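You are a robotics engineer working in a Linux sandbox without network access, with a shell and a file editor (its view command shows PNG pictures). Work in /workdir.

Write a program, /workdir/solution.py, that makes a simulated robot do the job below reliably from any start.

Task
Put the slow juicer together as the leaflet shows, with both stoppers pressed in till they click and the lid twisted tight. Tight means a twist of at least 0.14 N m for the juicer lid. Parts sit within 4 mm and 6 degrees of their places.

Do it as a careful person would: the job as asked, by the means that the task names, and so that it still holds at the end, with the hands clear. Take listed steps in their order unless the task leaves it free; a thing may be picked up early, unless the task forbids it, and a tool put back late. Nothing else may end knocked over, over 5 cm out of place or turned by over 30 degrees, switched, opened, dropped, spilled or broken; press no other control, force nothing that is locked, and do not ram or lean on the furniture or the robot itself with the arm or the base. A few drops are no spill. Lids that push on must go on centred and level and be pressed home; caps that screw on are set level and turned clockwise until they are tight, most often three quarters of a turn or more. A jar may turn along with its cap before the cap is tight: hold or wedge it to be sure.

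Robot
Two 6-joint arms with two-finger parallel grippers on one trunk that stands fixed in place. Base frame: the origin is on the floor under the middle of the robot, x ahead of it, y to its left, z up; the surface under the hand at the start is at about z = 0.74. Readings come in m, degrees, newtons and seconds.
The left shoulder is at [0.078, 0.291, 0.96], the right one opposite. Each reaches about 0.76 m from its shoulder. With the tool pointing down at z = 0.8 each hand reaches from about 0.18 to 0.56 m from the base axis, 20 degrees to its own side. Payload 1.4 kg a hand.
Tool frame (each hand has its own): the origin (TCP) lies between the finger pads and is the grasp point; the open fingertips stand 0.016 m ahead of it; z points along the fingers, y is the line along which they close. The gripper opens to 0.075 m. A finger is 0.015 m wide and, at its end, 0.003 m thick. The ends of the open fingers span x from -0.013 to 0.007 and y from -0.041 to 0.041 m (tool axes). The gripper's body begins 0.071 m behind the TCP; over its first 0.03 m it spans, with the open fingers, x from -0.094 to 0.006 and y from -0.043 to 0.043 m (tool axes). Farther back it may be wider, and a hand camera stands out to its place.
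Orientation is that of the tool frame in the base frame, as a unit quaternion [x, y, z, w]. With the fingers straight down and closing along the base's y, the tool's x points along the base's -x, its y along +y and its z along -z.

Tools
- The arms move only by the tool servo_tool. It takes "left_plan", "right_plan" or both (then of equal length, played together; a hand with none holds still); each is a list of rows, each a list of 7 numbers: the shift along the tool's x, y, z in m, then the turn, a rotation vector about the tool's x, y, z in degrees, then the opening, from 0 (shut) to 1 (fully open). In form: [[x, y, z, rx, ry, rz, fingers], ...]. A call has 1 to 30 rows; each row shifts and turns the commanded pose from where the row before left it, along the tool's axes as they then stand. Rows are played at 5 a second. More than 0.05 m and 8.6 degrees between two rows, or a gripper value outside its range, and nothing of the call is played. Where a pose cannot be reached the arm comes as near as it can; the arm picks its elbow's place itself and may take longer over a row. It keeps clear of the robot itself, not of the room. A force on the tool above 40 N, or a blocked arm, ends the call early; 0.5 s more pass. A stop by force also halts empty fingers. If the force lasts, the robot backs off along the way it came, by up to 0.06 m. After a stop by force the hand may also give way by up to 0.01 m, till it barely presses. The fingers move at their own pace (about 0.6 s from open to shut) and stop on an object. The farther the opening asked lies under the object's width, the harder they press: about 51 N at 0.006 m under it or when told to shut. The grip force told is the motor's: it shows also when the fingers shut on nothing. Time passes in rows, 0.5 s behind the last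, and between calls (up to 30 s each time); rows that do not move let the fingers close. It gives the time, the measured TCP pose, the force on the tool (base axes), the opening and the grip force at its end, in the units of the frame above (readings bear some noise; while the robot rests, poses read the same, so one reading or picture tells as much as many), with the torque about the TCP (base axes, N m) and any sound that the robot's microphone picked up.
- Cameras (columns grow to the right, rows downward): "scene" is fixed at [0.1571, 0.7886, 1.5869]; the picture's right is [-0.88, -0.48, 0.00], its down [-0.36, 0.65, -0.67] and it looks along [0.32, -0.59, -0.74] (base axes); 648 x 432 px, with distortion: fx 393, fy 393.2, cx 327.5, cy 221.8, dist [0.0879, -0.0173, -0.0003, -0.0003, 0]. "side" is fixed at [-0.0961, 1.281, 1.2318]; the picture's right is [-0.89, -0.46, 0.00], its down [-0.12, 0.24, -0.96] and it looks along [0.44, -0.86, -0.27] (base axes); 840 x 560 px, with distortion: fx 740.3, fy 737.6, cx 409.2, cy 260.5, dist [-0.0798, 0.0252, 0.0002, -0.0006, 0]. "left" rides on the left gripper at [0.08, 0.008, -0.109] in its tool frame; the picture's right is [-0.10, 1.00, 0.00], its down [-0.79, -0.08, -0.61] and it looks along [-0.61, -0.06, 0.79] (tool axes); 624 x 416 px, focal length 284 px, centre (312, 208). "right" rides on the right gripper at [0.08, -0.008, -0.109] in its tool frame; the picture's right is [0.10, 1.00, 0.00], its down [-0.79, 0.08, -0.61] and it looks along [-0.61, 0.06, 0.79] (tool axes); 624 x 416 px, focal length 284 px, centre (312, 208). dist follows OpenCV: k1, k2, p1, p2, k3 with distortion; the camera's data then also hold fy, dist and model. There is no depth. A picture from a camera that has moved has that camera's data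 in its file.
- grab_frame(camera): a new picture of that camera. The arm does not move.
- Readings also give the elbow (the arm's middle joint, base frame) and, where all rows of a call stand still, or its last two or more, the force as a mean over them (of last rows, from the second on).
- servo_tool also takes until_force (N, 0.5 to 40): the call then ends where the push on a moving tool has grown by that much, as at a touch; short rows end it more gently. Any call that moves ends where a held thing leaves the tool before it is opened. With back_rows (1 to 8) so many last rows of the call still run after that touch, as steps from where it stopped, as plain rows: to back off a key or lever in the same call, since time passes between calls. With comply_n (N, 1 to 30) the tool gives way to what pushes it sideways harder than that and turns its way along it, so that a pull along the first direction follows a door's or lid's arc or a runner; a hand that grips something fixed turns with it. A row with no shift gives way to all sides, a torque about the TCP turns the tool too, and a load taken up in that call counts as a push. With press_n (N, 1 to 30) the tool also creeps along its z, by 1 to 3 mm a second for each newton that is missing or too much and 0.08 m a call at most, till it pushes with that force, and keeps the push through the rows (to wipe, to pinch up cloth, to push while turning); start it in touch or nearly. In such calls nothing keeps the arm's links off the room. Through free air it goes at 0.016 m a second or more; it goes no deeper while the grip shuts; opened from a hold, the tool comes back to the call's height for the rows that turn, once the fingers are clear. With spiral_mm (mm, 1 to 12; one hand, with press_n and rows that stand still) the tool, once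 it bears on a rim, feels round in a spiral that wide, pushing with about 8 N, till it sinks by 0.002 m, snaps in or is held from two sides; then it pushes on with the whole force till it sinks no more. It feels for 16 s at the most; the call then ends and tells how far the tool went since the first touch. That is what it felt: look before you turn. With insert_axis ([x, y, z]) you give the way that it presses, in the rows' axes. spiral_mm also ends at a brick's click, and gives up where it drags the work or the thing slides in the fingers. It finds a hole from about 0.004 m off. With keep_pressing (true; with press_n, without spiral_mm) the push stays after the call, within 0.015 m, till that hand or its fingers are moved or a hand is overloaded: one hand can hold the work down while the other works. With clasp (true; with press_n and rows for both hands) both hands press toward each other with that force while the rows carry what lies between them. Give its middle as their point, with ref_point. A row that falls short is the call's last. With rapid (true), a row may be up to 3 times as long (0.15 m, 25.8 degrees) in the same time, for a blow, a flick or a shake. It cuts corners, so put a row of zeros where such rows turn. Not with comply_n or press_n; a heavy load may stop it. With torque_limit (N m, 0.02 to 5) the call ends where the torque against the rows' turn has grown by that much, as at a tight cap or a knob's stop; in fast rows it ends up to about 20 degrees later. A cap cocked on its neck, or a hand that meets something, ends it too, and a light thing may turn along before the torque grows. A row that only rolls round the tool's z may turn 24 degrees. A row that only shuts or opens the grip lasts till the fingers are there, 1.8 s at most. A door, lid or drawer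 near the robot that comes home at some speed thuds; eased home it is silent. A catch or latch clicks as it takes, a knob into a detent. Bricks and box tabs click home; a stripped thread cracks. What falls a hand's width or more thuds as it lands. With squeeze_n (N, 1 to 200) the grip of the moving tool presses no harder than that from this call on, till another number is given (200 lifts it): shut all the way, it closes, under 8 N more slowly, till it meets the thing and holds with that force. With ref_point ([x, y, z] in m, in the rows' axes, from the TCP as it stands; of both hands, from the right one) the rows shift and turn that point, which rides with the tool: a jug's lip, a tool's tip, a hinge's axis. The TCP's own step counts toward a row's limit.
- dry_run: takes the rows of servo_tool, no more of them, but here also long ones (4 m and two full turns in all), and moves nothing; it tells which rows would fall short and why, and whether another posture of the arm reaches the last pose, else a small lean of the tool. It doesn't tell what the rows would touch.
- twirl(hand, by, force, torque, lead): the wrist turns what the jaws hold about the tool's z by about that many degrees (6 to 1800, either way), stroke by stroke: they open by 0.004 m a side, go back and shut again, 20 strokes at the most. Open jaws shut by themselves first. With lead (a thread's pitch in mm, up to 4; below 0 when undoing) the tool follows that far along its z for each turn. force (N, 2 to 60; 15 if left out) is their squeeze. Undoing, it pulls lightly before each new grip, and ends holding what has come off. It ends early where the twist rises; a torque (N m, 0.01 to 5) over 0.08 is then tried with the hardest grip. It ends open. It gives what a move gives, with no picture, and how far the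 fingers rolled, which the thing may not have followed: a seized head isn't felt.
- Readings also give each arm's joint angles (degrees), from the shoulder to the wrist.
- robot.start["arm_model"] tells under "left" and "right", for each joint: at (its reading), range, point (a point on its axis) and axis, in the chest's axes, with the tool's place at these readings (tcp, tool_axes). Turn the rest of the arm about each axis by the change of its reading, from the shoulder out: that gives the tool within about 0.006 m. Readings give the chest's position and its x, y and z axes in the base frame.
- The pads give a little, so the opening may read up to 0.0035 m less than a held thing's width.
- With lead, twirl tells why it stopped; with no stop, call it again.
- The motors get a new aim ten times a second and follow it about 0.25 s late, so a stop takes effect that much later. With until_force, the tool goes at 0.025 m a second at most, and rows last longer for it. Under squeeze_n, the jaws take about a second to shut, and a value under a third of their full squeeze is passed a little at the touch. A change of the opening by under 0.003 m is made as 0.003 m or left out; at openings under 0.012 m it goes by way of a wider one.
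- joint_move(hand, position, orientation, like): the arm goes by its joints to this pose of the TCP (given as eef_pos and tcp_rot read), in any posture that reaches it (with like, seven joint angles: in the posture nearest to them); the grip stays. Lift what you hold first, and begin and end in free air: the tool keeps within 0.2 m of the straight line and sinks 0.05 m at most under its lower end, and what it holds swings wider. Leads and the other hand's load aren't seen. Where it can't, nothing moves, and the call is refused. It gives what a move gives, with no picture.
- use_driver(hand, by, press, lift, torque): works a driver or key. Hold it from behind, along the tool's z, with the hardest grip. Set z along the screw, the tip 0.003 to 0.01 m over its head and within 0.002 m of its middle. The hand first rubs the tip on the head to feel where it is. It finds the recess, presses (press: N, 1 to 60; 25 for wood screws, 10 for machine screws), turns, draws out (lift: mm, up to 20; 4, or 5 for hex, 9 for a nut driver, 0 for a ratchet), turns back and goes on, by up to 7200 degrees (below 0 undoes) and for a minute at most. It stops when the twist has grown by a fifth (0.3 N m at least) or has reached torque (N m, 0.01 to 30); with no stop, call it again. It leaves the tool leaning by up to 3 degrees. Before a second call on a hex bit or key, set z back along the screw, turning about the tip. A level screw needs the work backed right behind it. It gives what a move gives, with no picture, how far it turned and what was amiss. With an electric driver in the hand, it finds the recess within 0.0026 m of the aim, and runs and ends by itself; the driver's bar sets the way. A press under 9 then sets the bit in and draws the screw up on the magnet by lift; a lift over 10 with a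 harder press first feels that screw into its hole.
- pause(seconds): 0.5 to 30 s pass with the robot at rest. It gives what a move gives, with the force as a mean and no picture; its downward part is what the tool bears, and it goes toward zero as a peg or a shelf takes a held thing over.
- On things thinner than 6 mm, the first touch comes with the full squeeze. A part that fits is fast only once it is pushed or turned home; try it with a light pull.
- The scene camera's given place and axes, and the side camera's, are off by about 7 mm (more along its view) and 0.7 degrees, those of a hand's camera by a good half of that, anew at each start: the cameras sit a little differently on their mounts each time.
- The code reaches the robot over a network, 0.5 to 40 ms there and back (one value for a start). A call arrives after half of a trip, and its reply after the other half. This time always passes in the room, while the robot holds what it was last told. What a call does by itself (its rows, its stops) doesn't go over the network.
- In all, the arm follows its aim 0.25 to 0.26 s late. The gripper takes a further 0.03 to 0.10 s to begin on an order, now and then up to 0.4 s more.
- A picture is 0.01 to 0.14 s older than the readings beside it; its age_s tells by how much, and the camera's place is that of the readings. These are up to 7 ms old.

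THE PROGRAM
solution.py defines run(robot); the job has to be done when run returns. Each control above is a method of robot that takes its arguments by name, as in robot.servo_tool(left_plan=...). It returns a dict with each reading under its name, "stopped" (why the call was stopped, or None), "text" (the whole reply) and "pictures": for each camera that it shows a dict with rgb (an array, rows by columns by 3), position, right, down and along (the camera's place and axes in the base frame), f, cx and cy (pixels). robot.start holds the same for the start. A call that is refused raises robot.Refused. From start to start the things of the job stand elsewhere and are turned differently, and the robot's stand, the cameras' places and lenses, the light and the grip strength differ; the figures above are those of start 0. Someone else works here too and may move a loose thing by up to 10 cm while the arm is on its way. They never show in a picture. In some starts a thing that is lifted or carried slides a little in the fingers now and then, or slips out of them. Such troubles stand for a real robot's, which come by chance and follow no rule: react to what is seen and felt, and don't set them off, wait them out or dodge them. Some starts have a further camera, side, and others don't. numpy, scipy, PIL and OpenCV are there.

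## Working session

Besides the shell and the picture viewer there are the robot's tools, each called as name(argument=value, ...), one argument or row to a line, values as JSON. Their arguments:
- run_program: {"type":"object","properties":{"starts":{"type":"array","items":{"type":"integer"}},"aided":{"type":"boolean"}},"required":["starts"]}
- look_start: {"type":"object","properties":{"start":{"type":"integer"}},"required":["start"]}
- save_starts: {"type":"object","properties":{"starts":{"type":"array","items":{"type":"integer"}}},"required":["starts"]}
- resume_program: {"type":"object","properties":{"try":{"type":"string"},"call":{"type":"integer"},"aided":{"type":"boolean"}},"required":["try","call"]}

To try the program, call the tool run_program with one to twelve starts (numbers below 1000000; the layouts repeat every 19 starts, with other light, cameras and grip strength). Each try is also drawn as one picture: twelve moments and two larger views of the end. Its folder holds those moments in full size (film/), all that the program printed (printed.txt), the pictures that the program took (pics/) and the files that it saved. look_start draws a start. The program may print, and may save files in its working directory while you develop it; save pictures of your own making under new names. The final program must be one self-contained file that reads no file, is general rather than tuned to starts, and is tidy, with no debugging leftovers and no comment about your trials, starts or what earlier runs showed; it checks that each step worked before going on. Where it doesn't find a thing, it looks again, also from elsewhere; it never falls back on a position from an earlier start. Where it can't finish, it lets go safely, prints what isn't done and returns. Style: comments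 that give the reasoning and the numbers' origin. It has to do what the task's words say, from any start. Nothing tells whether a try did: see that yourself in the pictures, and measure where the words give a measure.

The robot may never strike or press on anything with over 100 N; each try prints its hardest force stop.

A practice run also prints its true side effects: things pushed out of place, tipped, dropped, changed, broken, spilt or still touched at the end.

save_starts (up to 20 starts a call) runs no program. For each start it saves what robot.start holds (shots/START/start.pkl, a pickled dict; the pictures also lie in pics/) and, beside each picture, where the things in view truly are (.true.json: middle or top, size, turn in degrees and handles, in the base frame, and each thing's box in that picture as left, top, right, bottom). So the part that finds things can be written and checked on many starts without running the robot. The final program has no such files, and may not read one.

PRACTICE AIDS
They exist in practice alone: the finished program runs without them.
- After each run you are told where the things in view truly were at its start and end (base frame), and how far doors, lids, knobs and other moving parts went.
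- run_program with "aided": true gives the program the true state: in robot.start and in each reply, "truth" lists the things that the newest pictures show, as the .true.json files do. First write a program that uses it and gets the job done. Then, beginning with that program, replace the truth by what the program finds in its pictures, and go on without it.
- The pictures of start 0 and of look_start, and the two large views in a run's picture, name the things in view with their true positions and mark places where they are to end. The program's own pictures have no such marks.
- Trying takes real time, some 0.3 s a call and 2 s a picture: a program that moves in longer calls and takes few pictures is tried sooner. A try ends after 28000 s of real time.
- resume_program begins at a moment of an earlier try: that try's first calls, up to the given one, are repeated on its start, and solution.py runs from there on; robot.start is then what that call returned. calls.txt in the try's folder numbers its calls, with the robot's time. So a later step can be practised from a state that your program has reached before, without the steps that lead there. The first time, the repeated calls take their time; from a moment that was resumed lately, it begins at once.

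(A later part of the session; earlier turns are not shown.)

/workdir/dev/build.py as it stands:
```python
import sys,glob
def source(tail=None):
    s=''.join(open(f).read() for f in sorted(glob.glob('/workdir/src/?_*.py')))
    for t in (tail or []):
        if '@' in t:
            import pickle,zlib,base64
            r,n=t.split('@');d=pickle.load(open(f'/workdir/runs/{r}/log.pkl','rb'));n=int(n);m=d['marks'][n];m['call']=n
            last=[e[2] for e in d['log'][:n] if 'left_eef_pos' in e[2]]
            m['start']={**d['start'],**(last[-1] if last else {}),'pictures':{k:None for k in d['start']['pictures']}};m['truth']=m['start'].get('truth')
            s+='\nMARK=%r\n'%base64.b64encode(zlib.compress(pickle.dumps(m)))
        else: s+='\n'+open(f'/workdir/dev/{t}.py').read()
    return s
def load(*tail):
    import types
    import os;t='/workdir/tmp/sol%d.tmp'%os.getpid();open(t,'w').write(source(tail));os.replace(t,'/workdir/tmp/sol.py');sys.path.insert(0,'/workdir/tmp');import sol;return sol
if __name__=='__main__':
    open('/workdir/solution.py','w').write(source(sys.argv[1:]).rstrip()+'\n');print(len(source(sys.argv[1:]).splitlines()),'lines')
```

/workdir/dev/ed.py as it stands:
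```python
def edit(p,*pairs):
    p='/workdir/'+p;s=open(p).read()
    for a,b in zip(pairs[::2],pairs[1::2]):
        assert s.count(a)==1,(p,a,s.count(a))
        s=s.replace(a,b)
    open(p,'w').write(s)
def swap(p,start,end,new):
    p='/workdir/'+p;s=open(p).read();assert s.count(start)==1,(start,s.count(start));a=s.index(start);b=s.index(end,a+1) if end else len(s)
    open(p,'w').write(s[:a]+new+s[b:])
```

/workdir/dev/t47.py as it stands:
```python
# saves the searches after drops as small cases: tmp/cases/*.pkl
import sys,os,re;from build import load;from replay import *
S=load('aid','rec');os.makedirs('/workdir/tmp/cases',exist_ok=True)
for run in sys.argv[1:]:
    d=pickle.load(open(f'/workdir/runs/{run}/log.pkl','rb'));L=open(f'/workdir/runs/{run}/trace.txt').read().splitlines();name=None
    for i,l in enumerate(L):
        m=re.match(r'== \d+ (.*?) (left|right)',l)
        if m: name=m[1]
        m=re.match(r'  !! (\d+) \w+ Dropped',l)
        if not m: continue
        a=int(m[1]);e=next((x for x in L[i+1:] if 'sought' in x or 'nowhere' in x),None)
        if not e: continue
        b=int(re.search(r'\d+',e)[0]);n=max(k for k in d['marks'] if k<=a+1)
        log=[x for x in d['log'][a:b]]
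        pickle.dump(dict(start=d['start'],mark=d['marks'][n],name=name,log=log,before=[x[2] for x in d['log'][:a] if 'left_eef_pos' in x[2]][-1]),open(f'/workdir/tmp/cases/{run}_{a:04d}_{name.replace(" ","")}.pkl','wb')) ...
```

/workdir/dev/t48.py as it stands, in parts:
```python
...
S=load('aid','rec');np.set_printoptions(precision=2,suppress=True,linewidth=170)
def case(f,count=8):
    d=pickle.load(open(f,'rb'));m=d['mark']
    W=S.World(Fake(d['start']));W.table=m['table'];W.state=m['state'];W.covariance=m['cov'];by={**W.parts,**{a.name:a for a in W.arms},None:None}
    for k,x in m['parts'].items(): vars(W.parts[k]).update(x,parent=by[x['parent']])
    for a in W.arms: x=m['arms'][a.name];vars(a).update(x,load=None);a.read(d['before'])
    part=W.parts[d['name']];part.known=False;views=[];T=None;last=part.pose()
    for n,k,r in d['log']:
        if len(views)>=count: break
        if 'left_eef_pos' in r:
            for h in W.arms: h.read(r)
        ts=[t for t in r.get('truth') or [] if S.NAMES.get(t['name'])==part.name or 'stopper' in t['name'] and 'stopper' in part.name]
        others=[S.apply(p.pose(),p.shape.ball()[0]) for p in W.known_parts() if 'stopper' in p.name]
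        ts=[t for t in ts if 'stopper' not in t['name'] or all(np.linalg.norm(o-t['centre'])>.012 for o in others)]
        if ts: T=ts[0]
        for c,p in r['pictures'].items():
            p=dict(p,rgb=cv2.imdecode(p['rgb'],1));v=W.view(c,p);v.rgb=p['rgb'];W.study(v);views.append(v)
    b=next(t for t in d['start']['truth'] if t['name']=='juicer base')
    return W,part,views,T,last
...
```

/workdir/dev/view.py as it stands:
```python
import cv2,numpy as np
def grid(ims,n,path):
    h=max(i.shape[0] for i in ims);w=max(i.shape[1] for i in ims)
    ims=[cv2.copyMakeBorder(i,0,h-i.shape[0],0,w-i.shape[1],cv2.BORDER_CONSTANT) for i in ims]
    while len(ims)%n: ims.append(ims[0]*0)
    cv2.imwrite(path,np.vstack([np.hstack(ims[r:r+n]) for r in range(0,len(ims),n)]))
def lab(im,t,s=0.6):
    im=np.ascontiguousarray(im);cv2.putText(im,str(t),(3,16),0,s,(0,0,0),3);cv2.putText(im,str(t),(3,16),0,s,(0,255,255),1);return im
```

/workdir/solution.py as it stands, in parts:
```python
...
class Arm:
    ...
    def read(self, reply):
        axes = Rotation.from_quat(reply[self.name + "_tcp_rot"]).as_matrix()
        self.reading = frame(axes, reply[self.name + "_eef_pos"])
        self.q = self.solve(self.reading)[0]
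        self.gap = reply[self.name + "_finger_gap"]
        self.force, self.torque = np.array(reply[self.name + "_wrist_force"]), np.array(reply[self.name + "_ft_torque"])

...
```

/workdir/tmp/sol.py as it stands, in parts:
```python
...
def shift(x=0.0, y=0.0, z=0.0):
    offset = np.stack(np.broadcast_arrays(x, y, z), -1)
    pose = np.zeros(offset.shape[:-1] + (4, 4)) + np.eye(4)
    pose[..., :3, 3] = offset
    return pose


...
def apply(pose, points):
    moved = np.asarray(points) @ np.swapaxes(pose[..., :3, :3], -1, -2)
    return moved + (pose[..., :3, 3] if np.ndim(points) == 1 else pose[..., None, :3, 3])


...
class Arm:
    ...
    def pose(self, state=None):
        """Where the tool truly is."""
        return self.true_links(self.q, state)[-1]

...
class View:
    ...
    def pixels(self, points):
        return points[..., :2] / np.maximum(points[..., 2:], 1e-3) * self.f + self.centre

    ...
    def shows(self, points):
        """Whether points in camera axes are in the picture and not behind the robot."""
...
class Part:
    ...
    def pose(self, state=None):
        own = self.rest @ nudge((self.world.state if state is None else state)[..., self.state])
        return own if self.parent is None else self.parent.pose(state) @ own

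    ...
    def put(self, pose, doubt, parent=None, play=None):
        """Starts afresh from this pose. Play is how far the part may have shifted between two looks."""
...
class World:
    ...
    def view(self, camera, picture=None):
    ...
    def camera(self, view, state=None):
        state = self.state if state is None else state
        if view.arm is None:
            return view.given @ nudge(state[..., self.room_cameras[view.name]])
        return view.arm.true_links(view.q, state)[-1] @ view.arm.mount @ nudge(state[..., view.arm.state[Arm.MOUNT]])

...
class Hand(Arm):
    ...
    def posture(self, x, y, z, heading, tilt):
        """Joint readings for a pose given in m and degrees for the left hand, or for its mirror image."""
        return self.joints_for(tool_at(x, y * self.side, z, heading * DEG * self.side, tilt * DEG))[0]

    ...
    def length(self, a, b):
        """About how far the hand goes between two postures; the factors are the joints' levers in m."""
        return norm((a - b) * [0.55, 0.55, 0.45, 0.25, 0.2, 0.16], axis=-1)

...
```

run_program(
  starts=[0,5,8,12],
  aided=true,
)

```text
start 0: the program ran to its end; ended at 5726 s after 4150 calls; force stops 0; side effects: none; picture: runs/044_start0/film.png
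truly, at the start (base frame, m): juicer base middle [0.589, 0.145, 0.818], turned -80.0 degrees; juice cup middle [0.389, -0.37, 0.783], turned 37.0 degrees; pulp cup middle [0.348, 0.374, 0.783], turned 19.0 degrees; cup sieve middle [0.416, 0.01, 0.752], turned -77.0 degrees; juicer bowl middle [0.642, 0.453, 0.769], turned -129.0 degrees; shaft seal middle [0.369, -0.072, 0.744], turned -175.0 degrees; wiper cage middle [0.454, 0.376, 0.773], turned -88.0 degrees; juicing screen middle [0.441, 0.55, 0.779], turned 132.0 degrees; auger middle [0.385, 0.232, 0.784], turned -171.0 degrees; hopper middle [0.531, -0.33, 0.762], turned -109.0 degrees; pusher middle [0.494, -0.144, 0.788], turned 0.0 degrees; spout stopper middle [0.431, 0.075, 0.75], turned -13.0 degrees; spout stopper middle [0.328, 0.063, 0.75], turned -126.0 degrees; juicer lid middle [0.62, -0.164, 0.792], turned -167.0 degrees
truly, at the end (base frame, m): juicer base middle [0.591, 0.144, 0.818], turned -80.0 degrees; pulp cup middle [0.575, 0.24, 0.795], turned -179.0 degrees; juicer bowl middle [0.591, 0.145, 0.894], turned -82.0 degrees; wiper cage middle [0.591, 0.144, 0.902], turned -88.0 degrees; juicing screen middle [0.379, -0.181, 0.779], turned 62.0 degrees; auger middle [0.59, 0.145, 0.92], turned 160.0 degrees; hopper middle [0.591, 0.145, 1.027], turned -44.0 degrees; pusher middle [0.592, 0.145, 1.019], turned -5.0 degrees; spout stopper middle [0.579, 0.224, 0.896], turned -34.0 degrees; juicer lid middle [0.591, 0.145, 0.967], turned 88.0 degrees
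[52 FELL pulp cup 17/27] <sought 67 pulp cup> pulcup? pulcup juicup sie bow [230 FELL seal 17/20] [282 the seal is nowhere to be seen] [282 GAVE UP seal] x x x x x x x x x x x x cag? x x x x x x x x x x x x x [572 a part has slipped out of the fingers] <sought 587 cage off[> x x x x x x x x x x x x cag? x x x x x x x x x x x x x x x x [900 the cage doesn't go down] [900 there is no place to put the cage down] x <sought 918 cage off[-0.5> x x x x x x x x x x x x x x x x [1079 the cage doesn't go down] <sought 1112 cage at[> cag? x x x x x x x x x x x x x [1251 a part has slipped out of the fingers] <sought 1266 cage off[> x x x x x x x x x x x x cag? x x x x x x x x x cag x x x x x x x x x x x x x x x x [1677 the screen doesn't go down] scr? x x x x x x x x x x x x x x x x [1850 the screen doesn't go down] <sought 1883 screen at[445.> scr? x x x x x x x x x x x x x x x x [2039 the screen doesn't go down] <sought 2074 screen at[446.> scr? x x x x x x x x x x x x x x x x [2227 the screen doesn't go down] <sought 2258 screen at[422.> scr? x x x x x x x x x x x x x x x x [2411 the screen doesn't go down] <sought 2444 screen at[443.> scr? x x x x x x x x x x x x x x x [2594 a part has slipped out of the fingers] <sought 2610 screen off[> x x x x x x x x x x x x x x x x [2764 the screen doesn't go down] <sought 2797 screen at[442.> scr? x x x x x x x x x x x x x x x x [2950 the screen doesn't go down] <sought 2983 screen at[382.> scr? x x x x x x x x x x x x x x x x [3136 the screen doesn't go down] <sought 3167 screen at[383.> scr? x x x x x x x x x x x x x x x x [3316 the screen doesn't go down] <sought 3348 screen at[> scr? x x x x x x x x x x x x x x x x [3501 the screen doesn't go down] <sought 3534 screen at[442.> scr? x x x x x x x x x x x x x x x x [3685 the screen doesn't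 go down] <sought 3717 screen at[> scr? [3717 the screen doesn't get into its place] [3717 GAVE UP screen] aug pulsto [3799 FELL juice stopper 9/21] <sought 3815 juice stopper> [3817 the juice stopper isn't where it was] (jui-) <sought 3836 juice stopper> juisto [3886 FELL lid 7/20] <sought 3902 lid at[> lid [3981 FELL hopper 12/21] <sought 3996 hopper at[453.> (pus-) <sought 4023 pusher at[> [4023 the pusher had to be looked for] hop pus? pus? pus
OFF sieve[-3.2 -0.6 -0. ] t0 y0; seal[18.5 24.2  0. ] t180 y0; cage[0. 0. 0.] t0 y-8 | calls 4150 real 11593 cpu 1013

start 5: the program ran to its end; ended at 1560 s after 910 calls; force stops 0; side effects: none; picture: runs/044_start5/film.png
truly, at the start (base frame, m): juicer base middle [0.49, 0.11, 0.818], turned 1.0 degrees; juice cup middle [0.311, -0.396, 0.783], turned 150.0 degrees; pulp cup middle [0.204, 0.214, 0.783], turned -94.0 degrees; cup sieve middle [0.27, 0.073, 0.752], turned -157.0 degrees; juicer bowl middle [0.554, 0.325, 0.769], turned 171.0 degrees; shaft seal middle [0.2, -0.026, 0.744], turned 122.0 degrees; wiper cage middle [0.304, 0.252, 0.773], turned -89.0 degrees; juicing screen middle [0.242, 0.396, 0.779], turned -152.0 degrees; auger middle [0.274, -0.27, 0.784], turned 81.0 degrees; hopper middle [0.512, -0.36, 0.762], turned -1.0 degrees; pusher middle [0.53, -0.256, 0.788], turned 153.0 degrees; spout stopper middle [0.314, 0.161, 0.75], turned -65.0 degrees; spout stopper middle [0.401, 0.002, 0.75], turned 139.0 degrees; juicer lid middle [0.453, -0.114, 0.792], turned -4.0 degrees
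truly, at the end (base frame, m): juicer base middle [0.49, 0.11, 0.818], turned 1.0 degrees; juice cup middle [0.588, 0.111, 0.795], turned 175.0 degrees; pulp cup middle [0.391, 0.11, 0.795], turned -161.0 degrees; cup sieve middle [0.623, -0.227, 0.752], turned 16.0 degrees; juicer bowl middle [0.488, 0.11, 0.894], turned 1.0 degrees; wiper cage middle [0.489, 0.11, 0.902], turned -179.0 degrees; juicing screen middle [0.488, 0.109, 0.908], turned 80.0 degrees; auger middle [0.49, 0.11, 0.921], turned 125.0 degrees; hopper middle [0.512, -0.36, 0.762], turned -1.0 degrees; pusher middle [0.53, -0.256, 0.788], turned 153.0 degrees; spout stopper middle [0.568, 0.111, 0.896], turned -24.0 degrees; spout stopper middle [0.408, 0.109, 0.896], turned 169.0 degrees; juicer lid middle [0.236, -0.134, 0.781], turned 131.0 degrees
Giving up, as the lid is nowhere to be seen. Not done: sieve, lid, hopper, pusher
[52 FELL pulp cup 4/29] <sought 67 pulp cup> (sie+) [76 the sieve has been moved] pulcup? pulcup (bas+) juicup (cag-) [190 FELL sieve 15/26] [261 the sieve is nowhere to be seen] [261 GAVE UP sieve] [278 FELL bowl 8/16] <sought 294 bowl at[499.> x x x bow (cag+) [374 FELL seal 1/10] <sought 390 seal at[192.> sea? (cag-) sea [475 FELL cage 19/22] <sought 536 cage at[363.> cag? x x x cag? x x cag scr aug pulsto juisto [837 FELL lid 14/18] [909 the lid is nowhere to be seen] [909 GAVE UP lid]
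OFF sieve[  28.5 -339.3  -84. ] t0 y0; cage[-1.  0.  0.] t180 y0; lid[-258.2 -239.5 -186.3] t114 y0 | calls 910 real 1968 cpu 644

start 8: the program ran to its end; ended at 390 s after 162 calls; force stops 0; side effects: none; picture: runs/044_start8/film.png
truly, at the start (base frame, m): juicer base middle [0.456, 0.019, 0.818], turned -65.0 degrees; juice cup middle [0.344, -0.51, 0.783], turned 75.0 degrees; pulp cup middle [0.259, 0.089, 0.783], turned -17.0 degrees; cup sieve middle [0.255, -0.06, 0.752], turned -23.0 degrees; juicer bowl middle [0.59, 0.328, 0.769], turned -89.0 degrees; shaft seal middle [0.216, 0.021, 0.744], turned 12.0 degrees; wiper cage middle [0.252, 0.265, 0.773], turned 131.0 degrees; juicing screen middle [0.421, 0.32, 0.779], turned 70.0 degrees; auger middle [0.394, -0.393, 0.784], turned -71.0 degrees; hopper middle [0.521, -0.418, 0.762], turned -48.0 degrees; pusher middle [0.249, -0.227, 0.788], turned -7.0 degrees; spout stopper middle [0.184, -0.056, 0.75], turned -20.0 degrees; spout stopper middle [0.225, -0.409, 0.75], turned -111.0 degrees; juicer lid middle [0.414, -0.248, 0.792], turned 77.0 degrees
truly, at the end (base frame, m): juicer base middle [0.456, 0.019, 0.818], turned -65.0 degrees; juice cup middle [0.4, -0.614, 0.767], turned 41.0 degrees; pulp cup middle [0.415, 0.107, 0.795], turned -1.0 degrees; cup sieve middle [0.255, -0.06, 0.752], turned -23.0 degrees; juicer bowl middle [0.59, 0.328, 0.769], turned -89.0 degrees; shaft seal middle [0.216, 0.021, 0.744], turned 12.0 degrees; wiper cage middle [0.252, 0.265, 0.773], turned 131.0 degrees; juicing screen middle [0.421, 0.32, 0.779], turned 70.0 degrees; auger middle [0.393, -0.391, 0.784], turned -70.0 degrees; hopper middle [0.538, -0.415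, 0.762], turned -42.0 degrees; pusher middle [0.249, -0.227, 0.788], turned -7.0 degrees; spout stopper middle [0.225, -0.409, 0.75], turned -111.0 degrees; juicer lid middle [0.414, -0.248, 0.792], turned 77.0 degrees
Giving up, as the juice cup is nowhere to be seen. Not done: juice cup, sieve, bowl, seal, cage, screen, auger, pulp stopper, juice stopper, lid, hopper, pusher
<sought 44 juice stopper> <sought 49 juice cup> pulcup [93 FELL juice cup 12/28] [161 the juice cup is nowhere to be seen] [161 GAVE UP juice cup]
OFF juice cup[ 451.4 -318.3  -28. ] t88 y0; sieve[-111.9 -215.6  -84. ] t0 y0; bowl[-223.4  252.  -125. ] t0 y-24 | calls 162 real 489 cpu 195

start 12: the program ran to its end; ended at 641 s after 328 calls; force stops 0; side effects: none; picture: runs/044_start12/film.png
truly, at the start (base frame, m): juicer base middle [0.57, 0.14, 0.818], turned -90.0 degrees; juice cup middle [0.439, -0.19, 0.783], turned -37.0 degrees; pulp cup middle [0.704, 0.134, 0.783], turned 145.0 degrees; cup sieve middle [0.416, 0.179, 0.752], turned 39.0 degrees; juicer bowl middle [0.615, 0.454, 0.769], turned -61.0 degrees; shaft seal middle [0.438, -0.082, 0.744], turned -57.0 degrees; wiper cage middle [0.416, 0.394, 0.773], turned -73.0 degrees; juicing screen middle [0.433, 0.543, 0.779], turned -90.0 degrees; auger middle [0.445, 0.022, 0.784], turned -72.0 degrees; hopper middle [0.653, -0.35, 0.762], turned 143.0 degrees; pusher middle [0.36, -0.238, 0.788], turned -87.0 degrees; spout stopper middle [0.522, -0.13, 0.75], turned 103.0 degrees; spout stopper middle [0.325, -0.167, 0.75], turned 29.0 degrees; juicer lid middle [0.639, -0.102, 0.792], turned -82.0 degrees
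truly, at the end (base frame, m): 
Giving up, as the bowl is nowhere to be seen. Not done: bowl, seal, cage, screen, auger, pulp stopper, juice stopper, lid, hopper, pusher
pulcup [81 FELL juice cup 7/12] <sought 98 juice cup> juicup? juicup [170 FELL sieve 17/22] <sought 186 sieve at[497.> sie? sie [258 FELL bowl 15/20] [327 the bowl is nowhere to be seen] [327 GAVE UP bowl]
OFF bowl[-311.  -74. -102.] t153 y-166; seal[ 222. -132. -129.] t0 y0; cage[-284. -204. -129.] t0 y27 | calls 328 real 871 cpu 362
```

```bash
cd /workdir/dev && export OMP_NUM_THREADS=1 && ls -la ../runs/044*/log.pkl && timeout 500 python3 t47.py 044_start5 044_start8 044_start12 044_start0
```

```text
-rw-r--r-- 1 agent agent 511240495 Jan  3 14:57 ../runs/044_start0/log.pkl
-rw-r--r-- 1 agent agent  64468790 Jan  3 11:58 ../runs/044_start12/log.pkl
-rw-r--r-- 1 agent agent 166075518 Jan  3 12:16 ../runs/044_start5/log.pkl
-rw-r--r-- 1 agent agent  31275758 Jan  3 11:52 ../runs/044_start8/log.pkl
044_start5 52 67 pulp cup
044_start5 190 261 sieve
044_start5 278 294 bowl
044_start5 374 390 seal
044_start5 475 536 cage
044_start5 837 909 lid
044_start8 93 161 juice cup
044_start12 81 98 juice cup
044_start12 170 186 sieve
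044_start12 258 327 bowl
044_start0 52 67 pulp cup
044_start0 230 282 seal
044_start0 572 587 cage
044_start0 1251 1266 cage
044_start0 2594 2610 screen
044_start0 3799 3815 juice stopper
044_start0 3886 3902 lid
044_start0 3981 3996 hopper
```

```bash
cd /workdir/dev && export OMP_NUM_THREADS=1 && rm ../runs/044_start0/log.pkl ../tmp/cases/044_start0_{0572,1251,2594}* && cat > t60.py <<'E'
# draws the pictures of a case in which the part is in view. usage: t60.py pattern...
from t48 import *
from view import *
ims=[]
for pat in sys.argv[1:]:
    W,p,views,T,last=case(glob.glob('/workdir/tmp/cases/*%s*'%pat)[0],99);row=[]
    print(pat,'last',last[:3,3],'true',T['centre'],T['tilt'],len(views))
    for k,v in enumerate(views):
        P=S.apply(S.inv(W.camera(v)),np.array([T['centre']]));c=v.pixels(P)[0]
        if not v.shows(P)[0]: continue
        im=cv2.getRectSubPix(np.ascontiguousarray(v.rgb[:,:,::-1]),(200,200),(float(c[0]),float(c[1])))
        row.append((P[0,2],k,lab(np.ascontiguousarray(im[::-1,::-1] if v.arm else im),'%d %s %.2f'%(k,v.name[0],P[0,2]))))
    print('   in views',[r[1] for r in row])
    row=sorted(sorted(row,key=lambda r:r[0])[:8],key=lambda r:r[1]);ims+=[r[2] for r in row]+[np.zeros((200,200,3),np.uint8)]*(8-len(row))
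grid(ims,8,'/workdir/tmp/a.png')
E
timeout 550 python3 t60.py 044_start0_0230 044_start5_0190 044_start5_0475 044_start5_0837 044_start8_0093 044_start12_0258
```

```text
044_start0_0230 last [ 0.37 -0.08  0.74] true [0.571, 0.115, 0.873] 180 26
   in views [0, 1, 2, 3, 4, 5, 6, 7, 8, 9, 11, 12, 15, 16, 17, 18, 22, 23, 25]
044_start5_0190 last [0.25 0.06 0.74] true [0.539, 0.082, 0.885] 0 34
   in views [0, 1, 2, 3, 4, 6, 7, 8, 11, 15, 16, 17, 18, 22, 23, 25, 26, 27, 28, 30]Traceback (most recent call last):
  File "/workdir/dev/t60.py", line 7, in <module>
    print(pat,'last',last[:3,3],'true',T['centre'],T['tilt'],len(views))
                                       ~^^^^^^^^^^
TypeError: 'NoneType' object is not subscriptable
```

View /workdir/tmp/a.png

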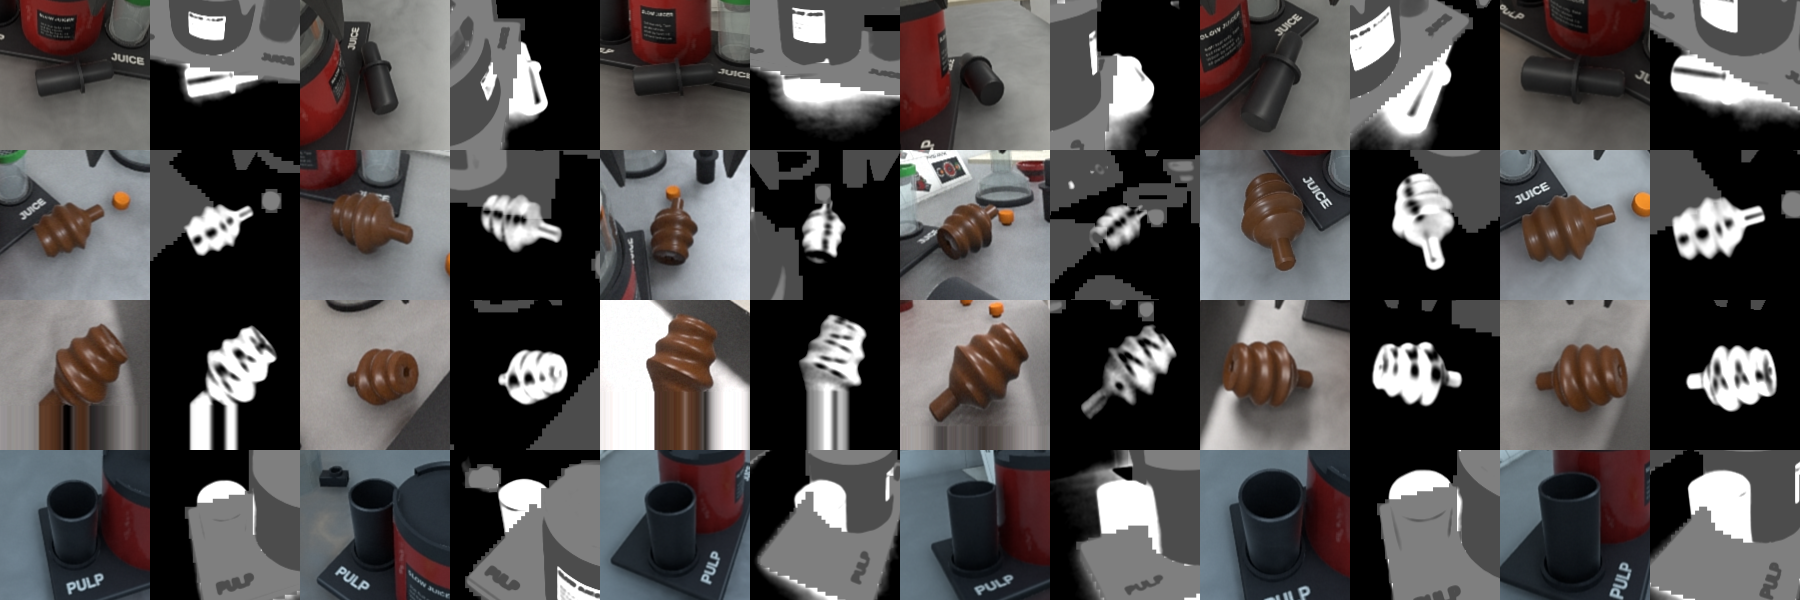

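```bash
cd /workdir/dev && export OMP_NUM_THREADS=1 && python3 - <<'E'
from ed import *
edit('/workdir/dev/t48.py',"part=W.parts[d['name']];part.known=False;","part=W.parts[d['name']]\n    if f.split('/')[-1]>'04':\n        h=max(W.arms,key=lambda h:h.length(h.q,h.posture(*S.PARKED)));part.put(S.shift(*h.pose()[:3,3]),S.IN_HAND)\n    part.known=False;")
edit('/workdir/dev/t60.py',"    print(pat,'last'","    T=T or dict(centre=[.363,.1,.77],tilt=None)\n    print(pat,'last'")
E
grep -A3 "FELL cage" ../runs/044_start5/trace.txt | cut -c1-150; timeout 550 python3 t60.py 044_start0_0230 044_start5_0190 044_start5_0475 044_start5_0837 044_start8_0093 044_start12_0258
```

```text
  !! 475 exp Dropped FELL cage 19/22
  sought 536 cage  at[363. 324.   0.] err[-14   2 -11] foot-4 tilt168 lean0
  relocated 536 cage  at[363. 324.   0.] err[-14   2 -11] foot-4 tilt168
== 536 cage left tilt30 cost2.4 
044_start0_0230 last [ 0.37 -0.08  0.74] true [0.571, 0.115, 0.873] 180 26
   in views [0, 1, 2, 3, 4, 5, 6, 7, 8, 9, 11, 12, 15, 16, 17, 18, 22, 23, 25]
044_start5_0190 last [0.25 0.06 0.74] true [0.539, 0.082, 0.885] 0 34
   in views [0, 1, 2, 3, 4, 6, 7, 8, 11, 15, 16, 17, 18, 22, 23, 25, 26, 27, 28, 30]Traceback (most recent call last):
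  File "<stdin>", line 2, in <module>
  File "/workdir/dev/ed.py", line 2, in edit
    p='/workdir/'+p;s=open(p).read()
                      ~~~~^^^
FileNotFoundError: [Errno 2] No such file or directory: '/workdir//workdir/dev/t48.py'
Traceback (most recent call last):
  File "/workdir/dev/t60.py", line 7, in <module>
    print(pat,'last',last[:3,3],'true',T['centre'],T['tilt'],len(views))
                                       ~^^^^^^^^^^
TypeError: 'NoneType' object is not subscriptable
```

View /workdir/tmp/a.png

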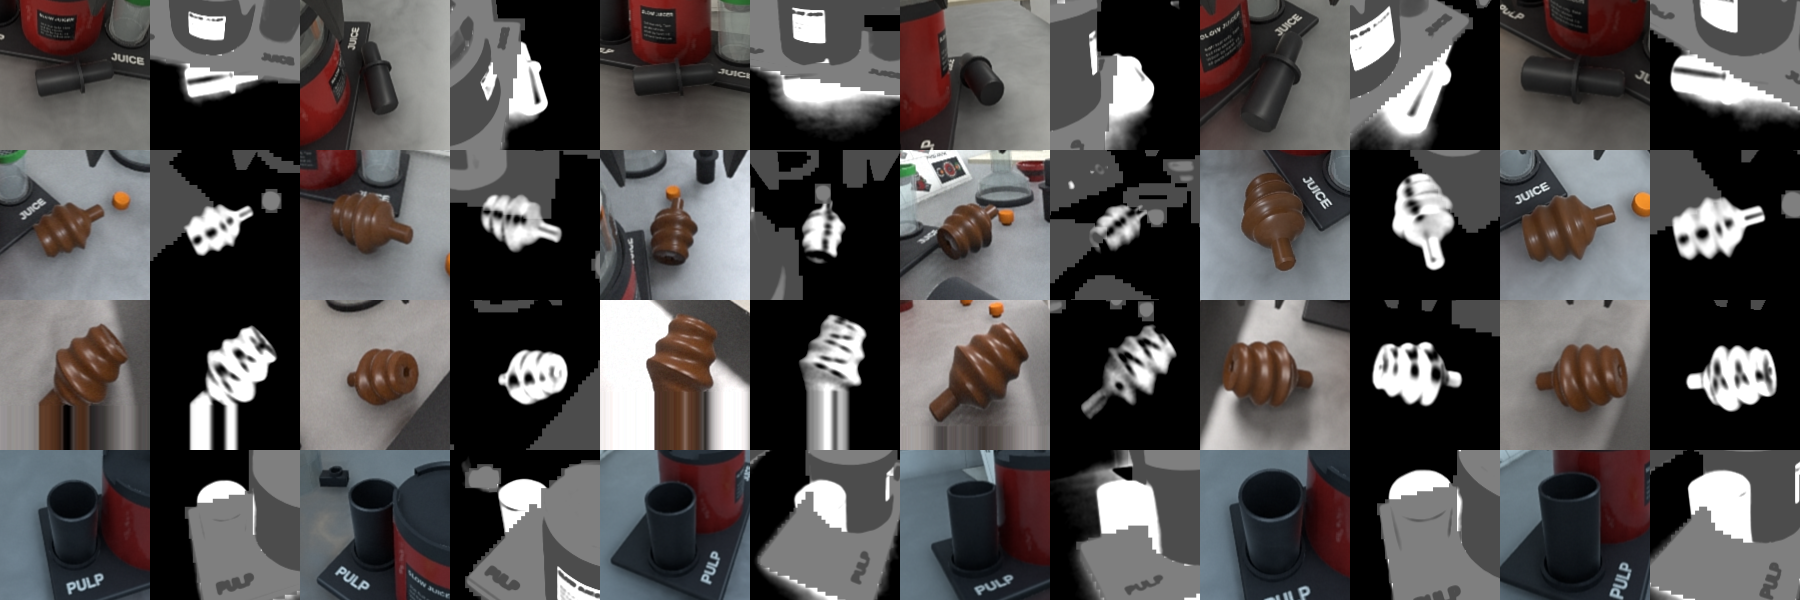

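```bash
cd /workdir/dev && export OMP_NUM_THREADS=1 && python3 - <<'E'
from ed import *
edit('dev/t48.py',"part=W.parts[d['name']];part.known=False;","part=W.parts[d['name']]\n    if f.split('/')[-1]>'04':\n        h=max(W.arms,key=lambda h:h.length(h.q,h.posture(*S.PARKED)));part.put(S.shift(*h.pose()[:3,3]),S.IN_HAND)\n    part.known=False;")
edit('dev/t60.py',"    print(pat,'last'","    T=T or dict(centre=[.37,.32,.77],tilt=None)\n    print(pat,'last'")
E
ls ../tmp/cases | grep 044; timeout 550 python3 t60.py 044_start0_0230 044_start5_0190 044_start5_0475 044_start5_0837 044_start8_0093 044_start12_0258
```

```text
036_start17_0446_pulpstopper.pkl
044_start0_0052_pulpcup.pkl
044_start0_0230_seal.pkl
044_start0_3799_juicestopper.pkl
044_start0_3886_lid.pkl
044_start0_3981_hopper.pkl
044_start12_0081_juicecup.pkl
044_start12_0170_sieve.pkl
044_start12_0258_bowl.pkl
044_start5_0052_pulpcup.pkl
044_start5_0190_sieve.pkl
044_start5_0278_bowl.pkl
044_start5_0374_seal.pkl
044_start5_0475_cage.pkl
044_start5_0837_lid.pkl
044_start8_0093_juicecup.pkl
044_start0_0230 last [0.59 0.14 0.96] true [0.571, 0.115, 0.873] 180 26
   in views [0, 1, 2, 3, 4, 5, 6, 7, 8, 9, 11, 12, 15, 16, 17, 18, 22, 23, 25]
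044_start5_0190 last [0.56 0.12 0.97] true [0.539, 0.082, 0.885] 0 34
   in views [0, 1, 2, 3, 4, 6, 7, 8, 11, 15, 16, 17, 18, 22, 23, 25, 26, 27, 28, 30]
044_start5_0475 last [0.44 0.09 1.01] true [0.37, 0.32, 0.77] None 30
   in views [2, 4, 5, 6, 7, 8, 9, 10, 12, 13, 14, 22, 23]
044_start5_0837 last [0.47 0.11 1.07] true [0.236, -0.134, 0.781] 114 34
   in views [4, 5, 6, 7, 8, 9, 13, 14, 18, 19, 21, 22, 29, 31]
044_start8_0093 last [ 0.46 -0.39  0.93] true [0.4, -0.614, 0.767] 88 34
   in views [0, 3, 5, 6, 9, 14, 18, 20, 22, 31, 32]
044_start12_0258 last [0.55 0.13 0.98] true [0.37, 0.32, 0.77] None 34
   in views [2, 4, 5, 7, 8, 9, 10, 12, 13, 14, 22, 23, 26, 29, 32, 33]
```

View /workdir/tmp/a.png

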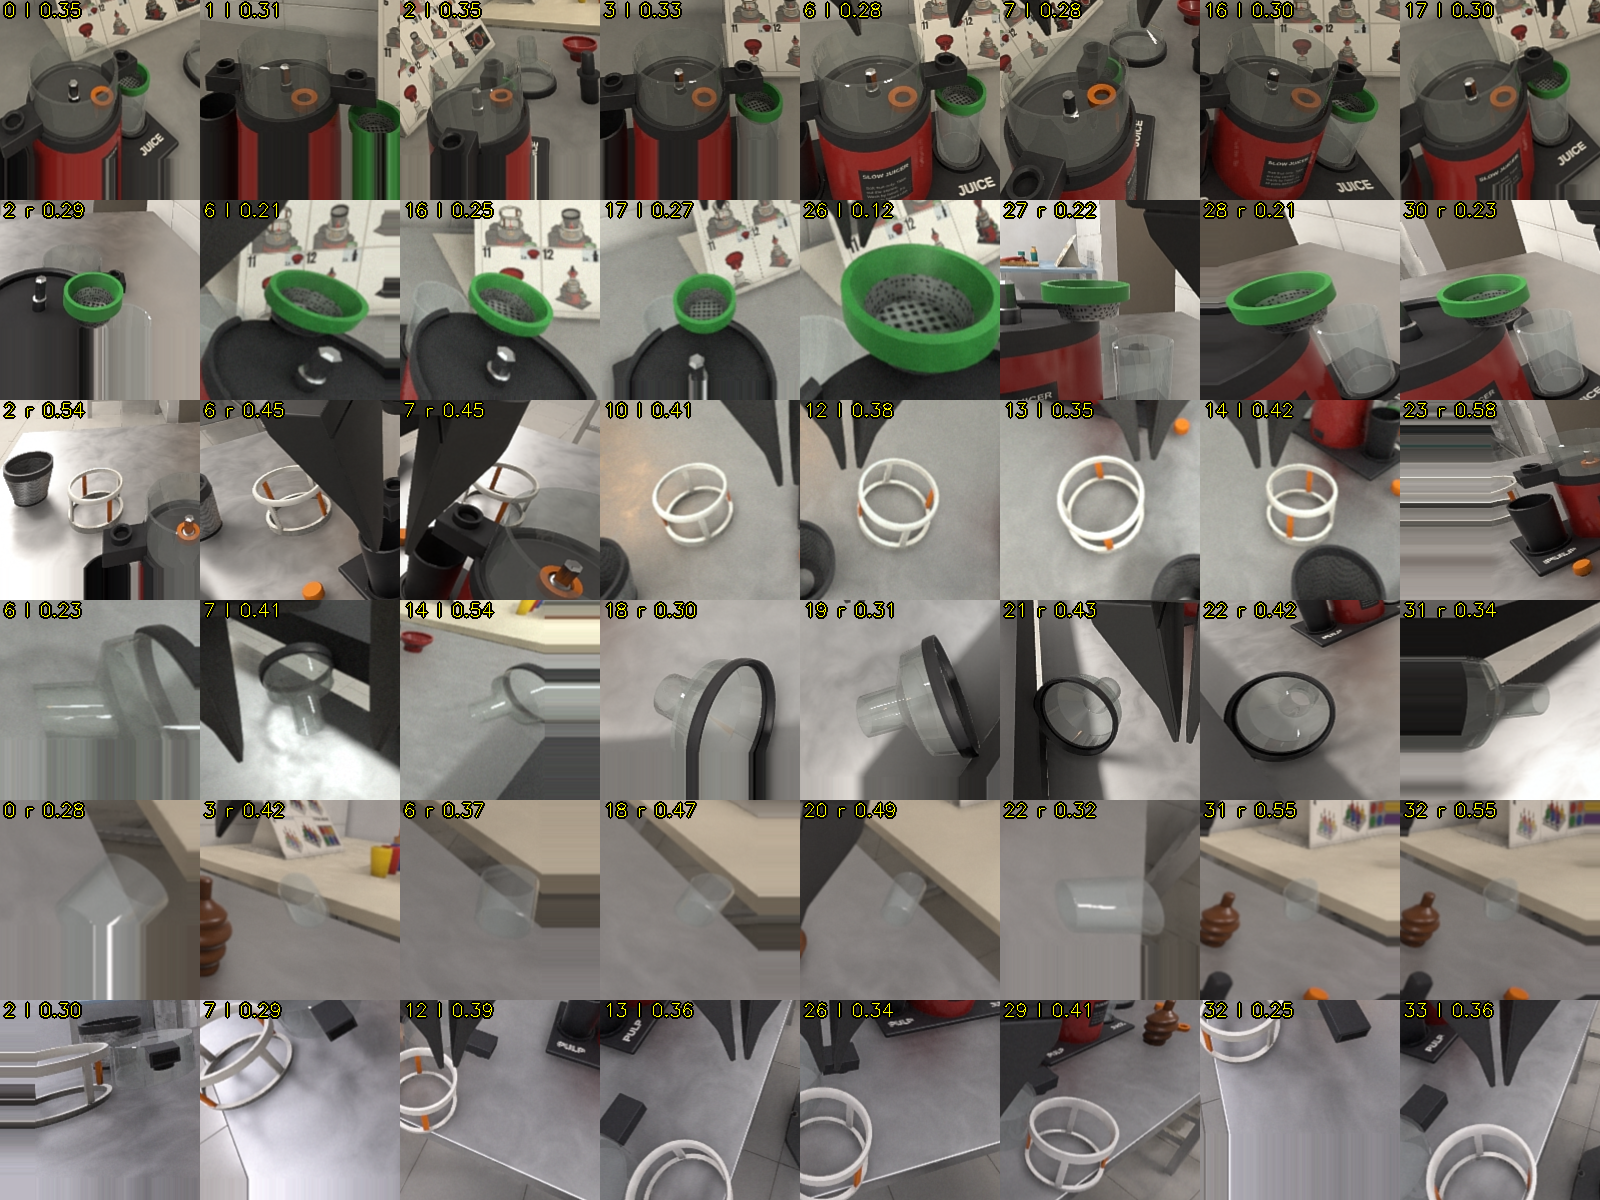

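```bash
cd /workdir && python3 dev/build.py && python3 -c "
import ast;ast.parse(open('solution.py').read())" && grep -c "truth\|DEV\|pickle" solution.py; awk 'length>120' solution.py | wc -l; python3 -m pyflakes solution.py 2>&1 | head
```

```text
2210 lines
1
0
python3.13: No module named pyflakes
```

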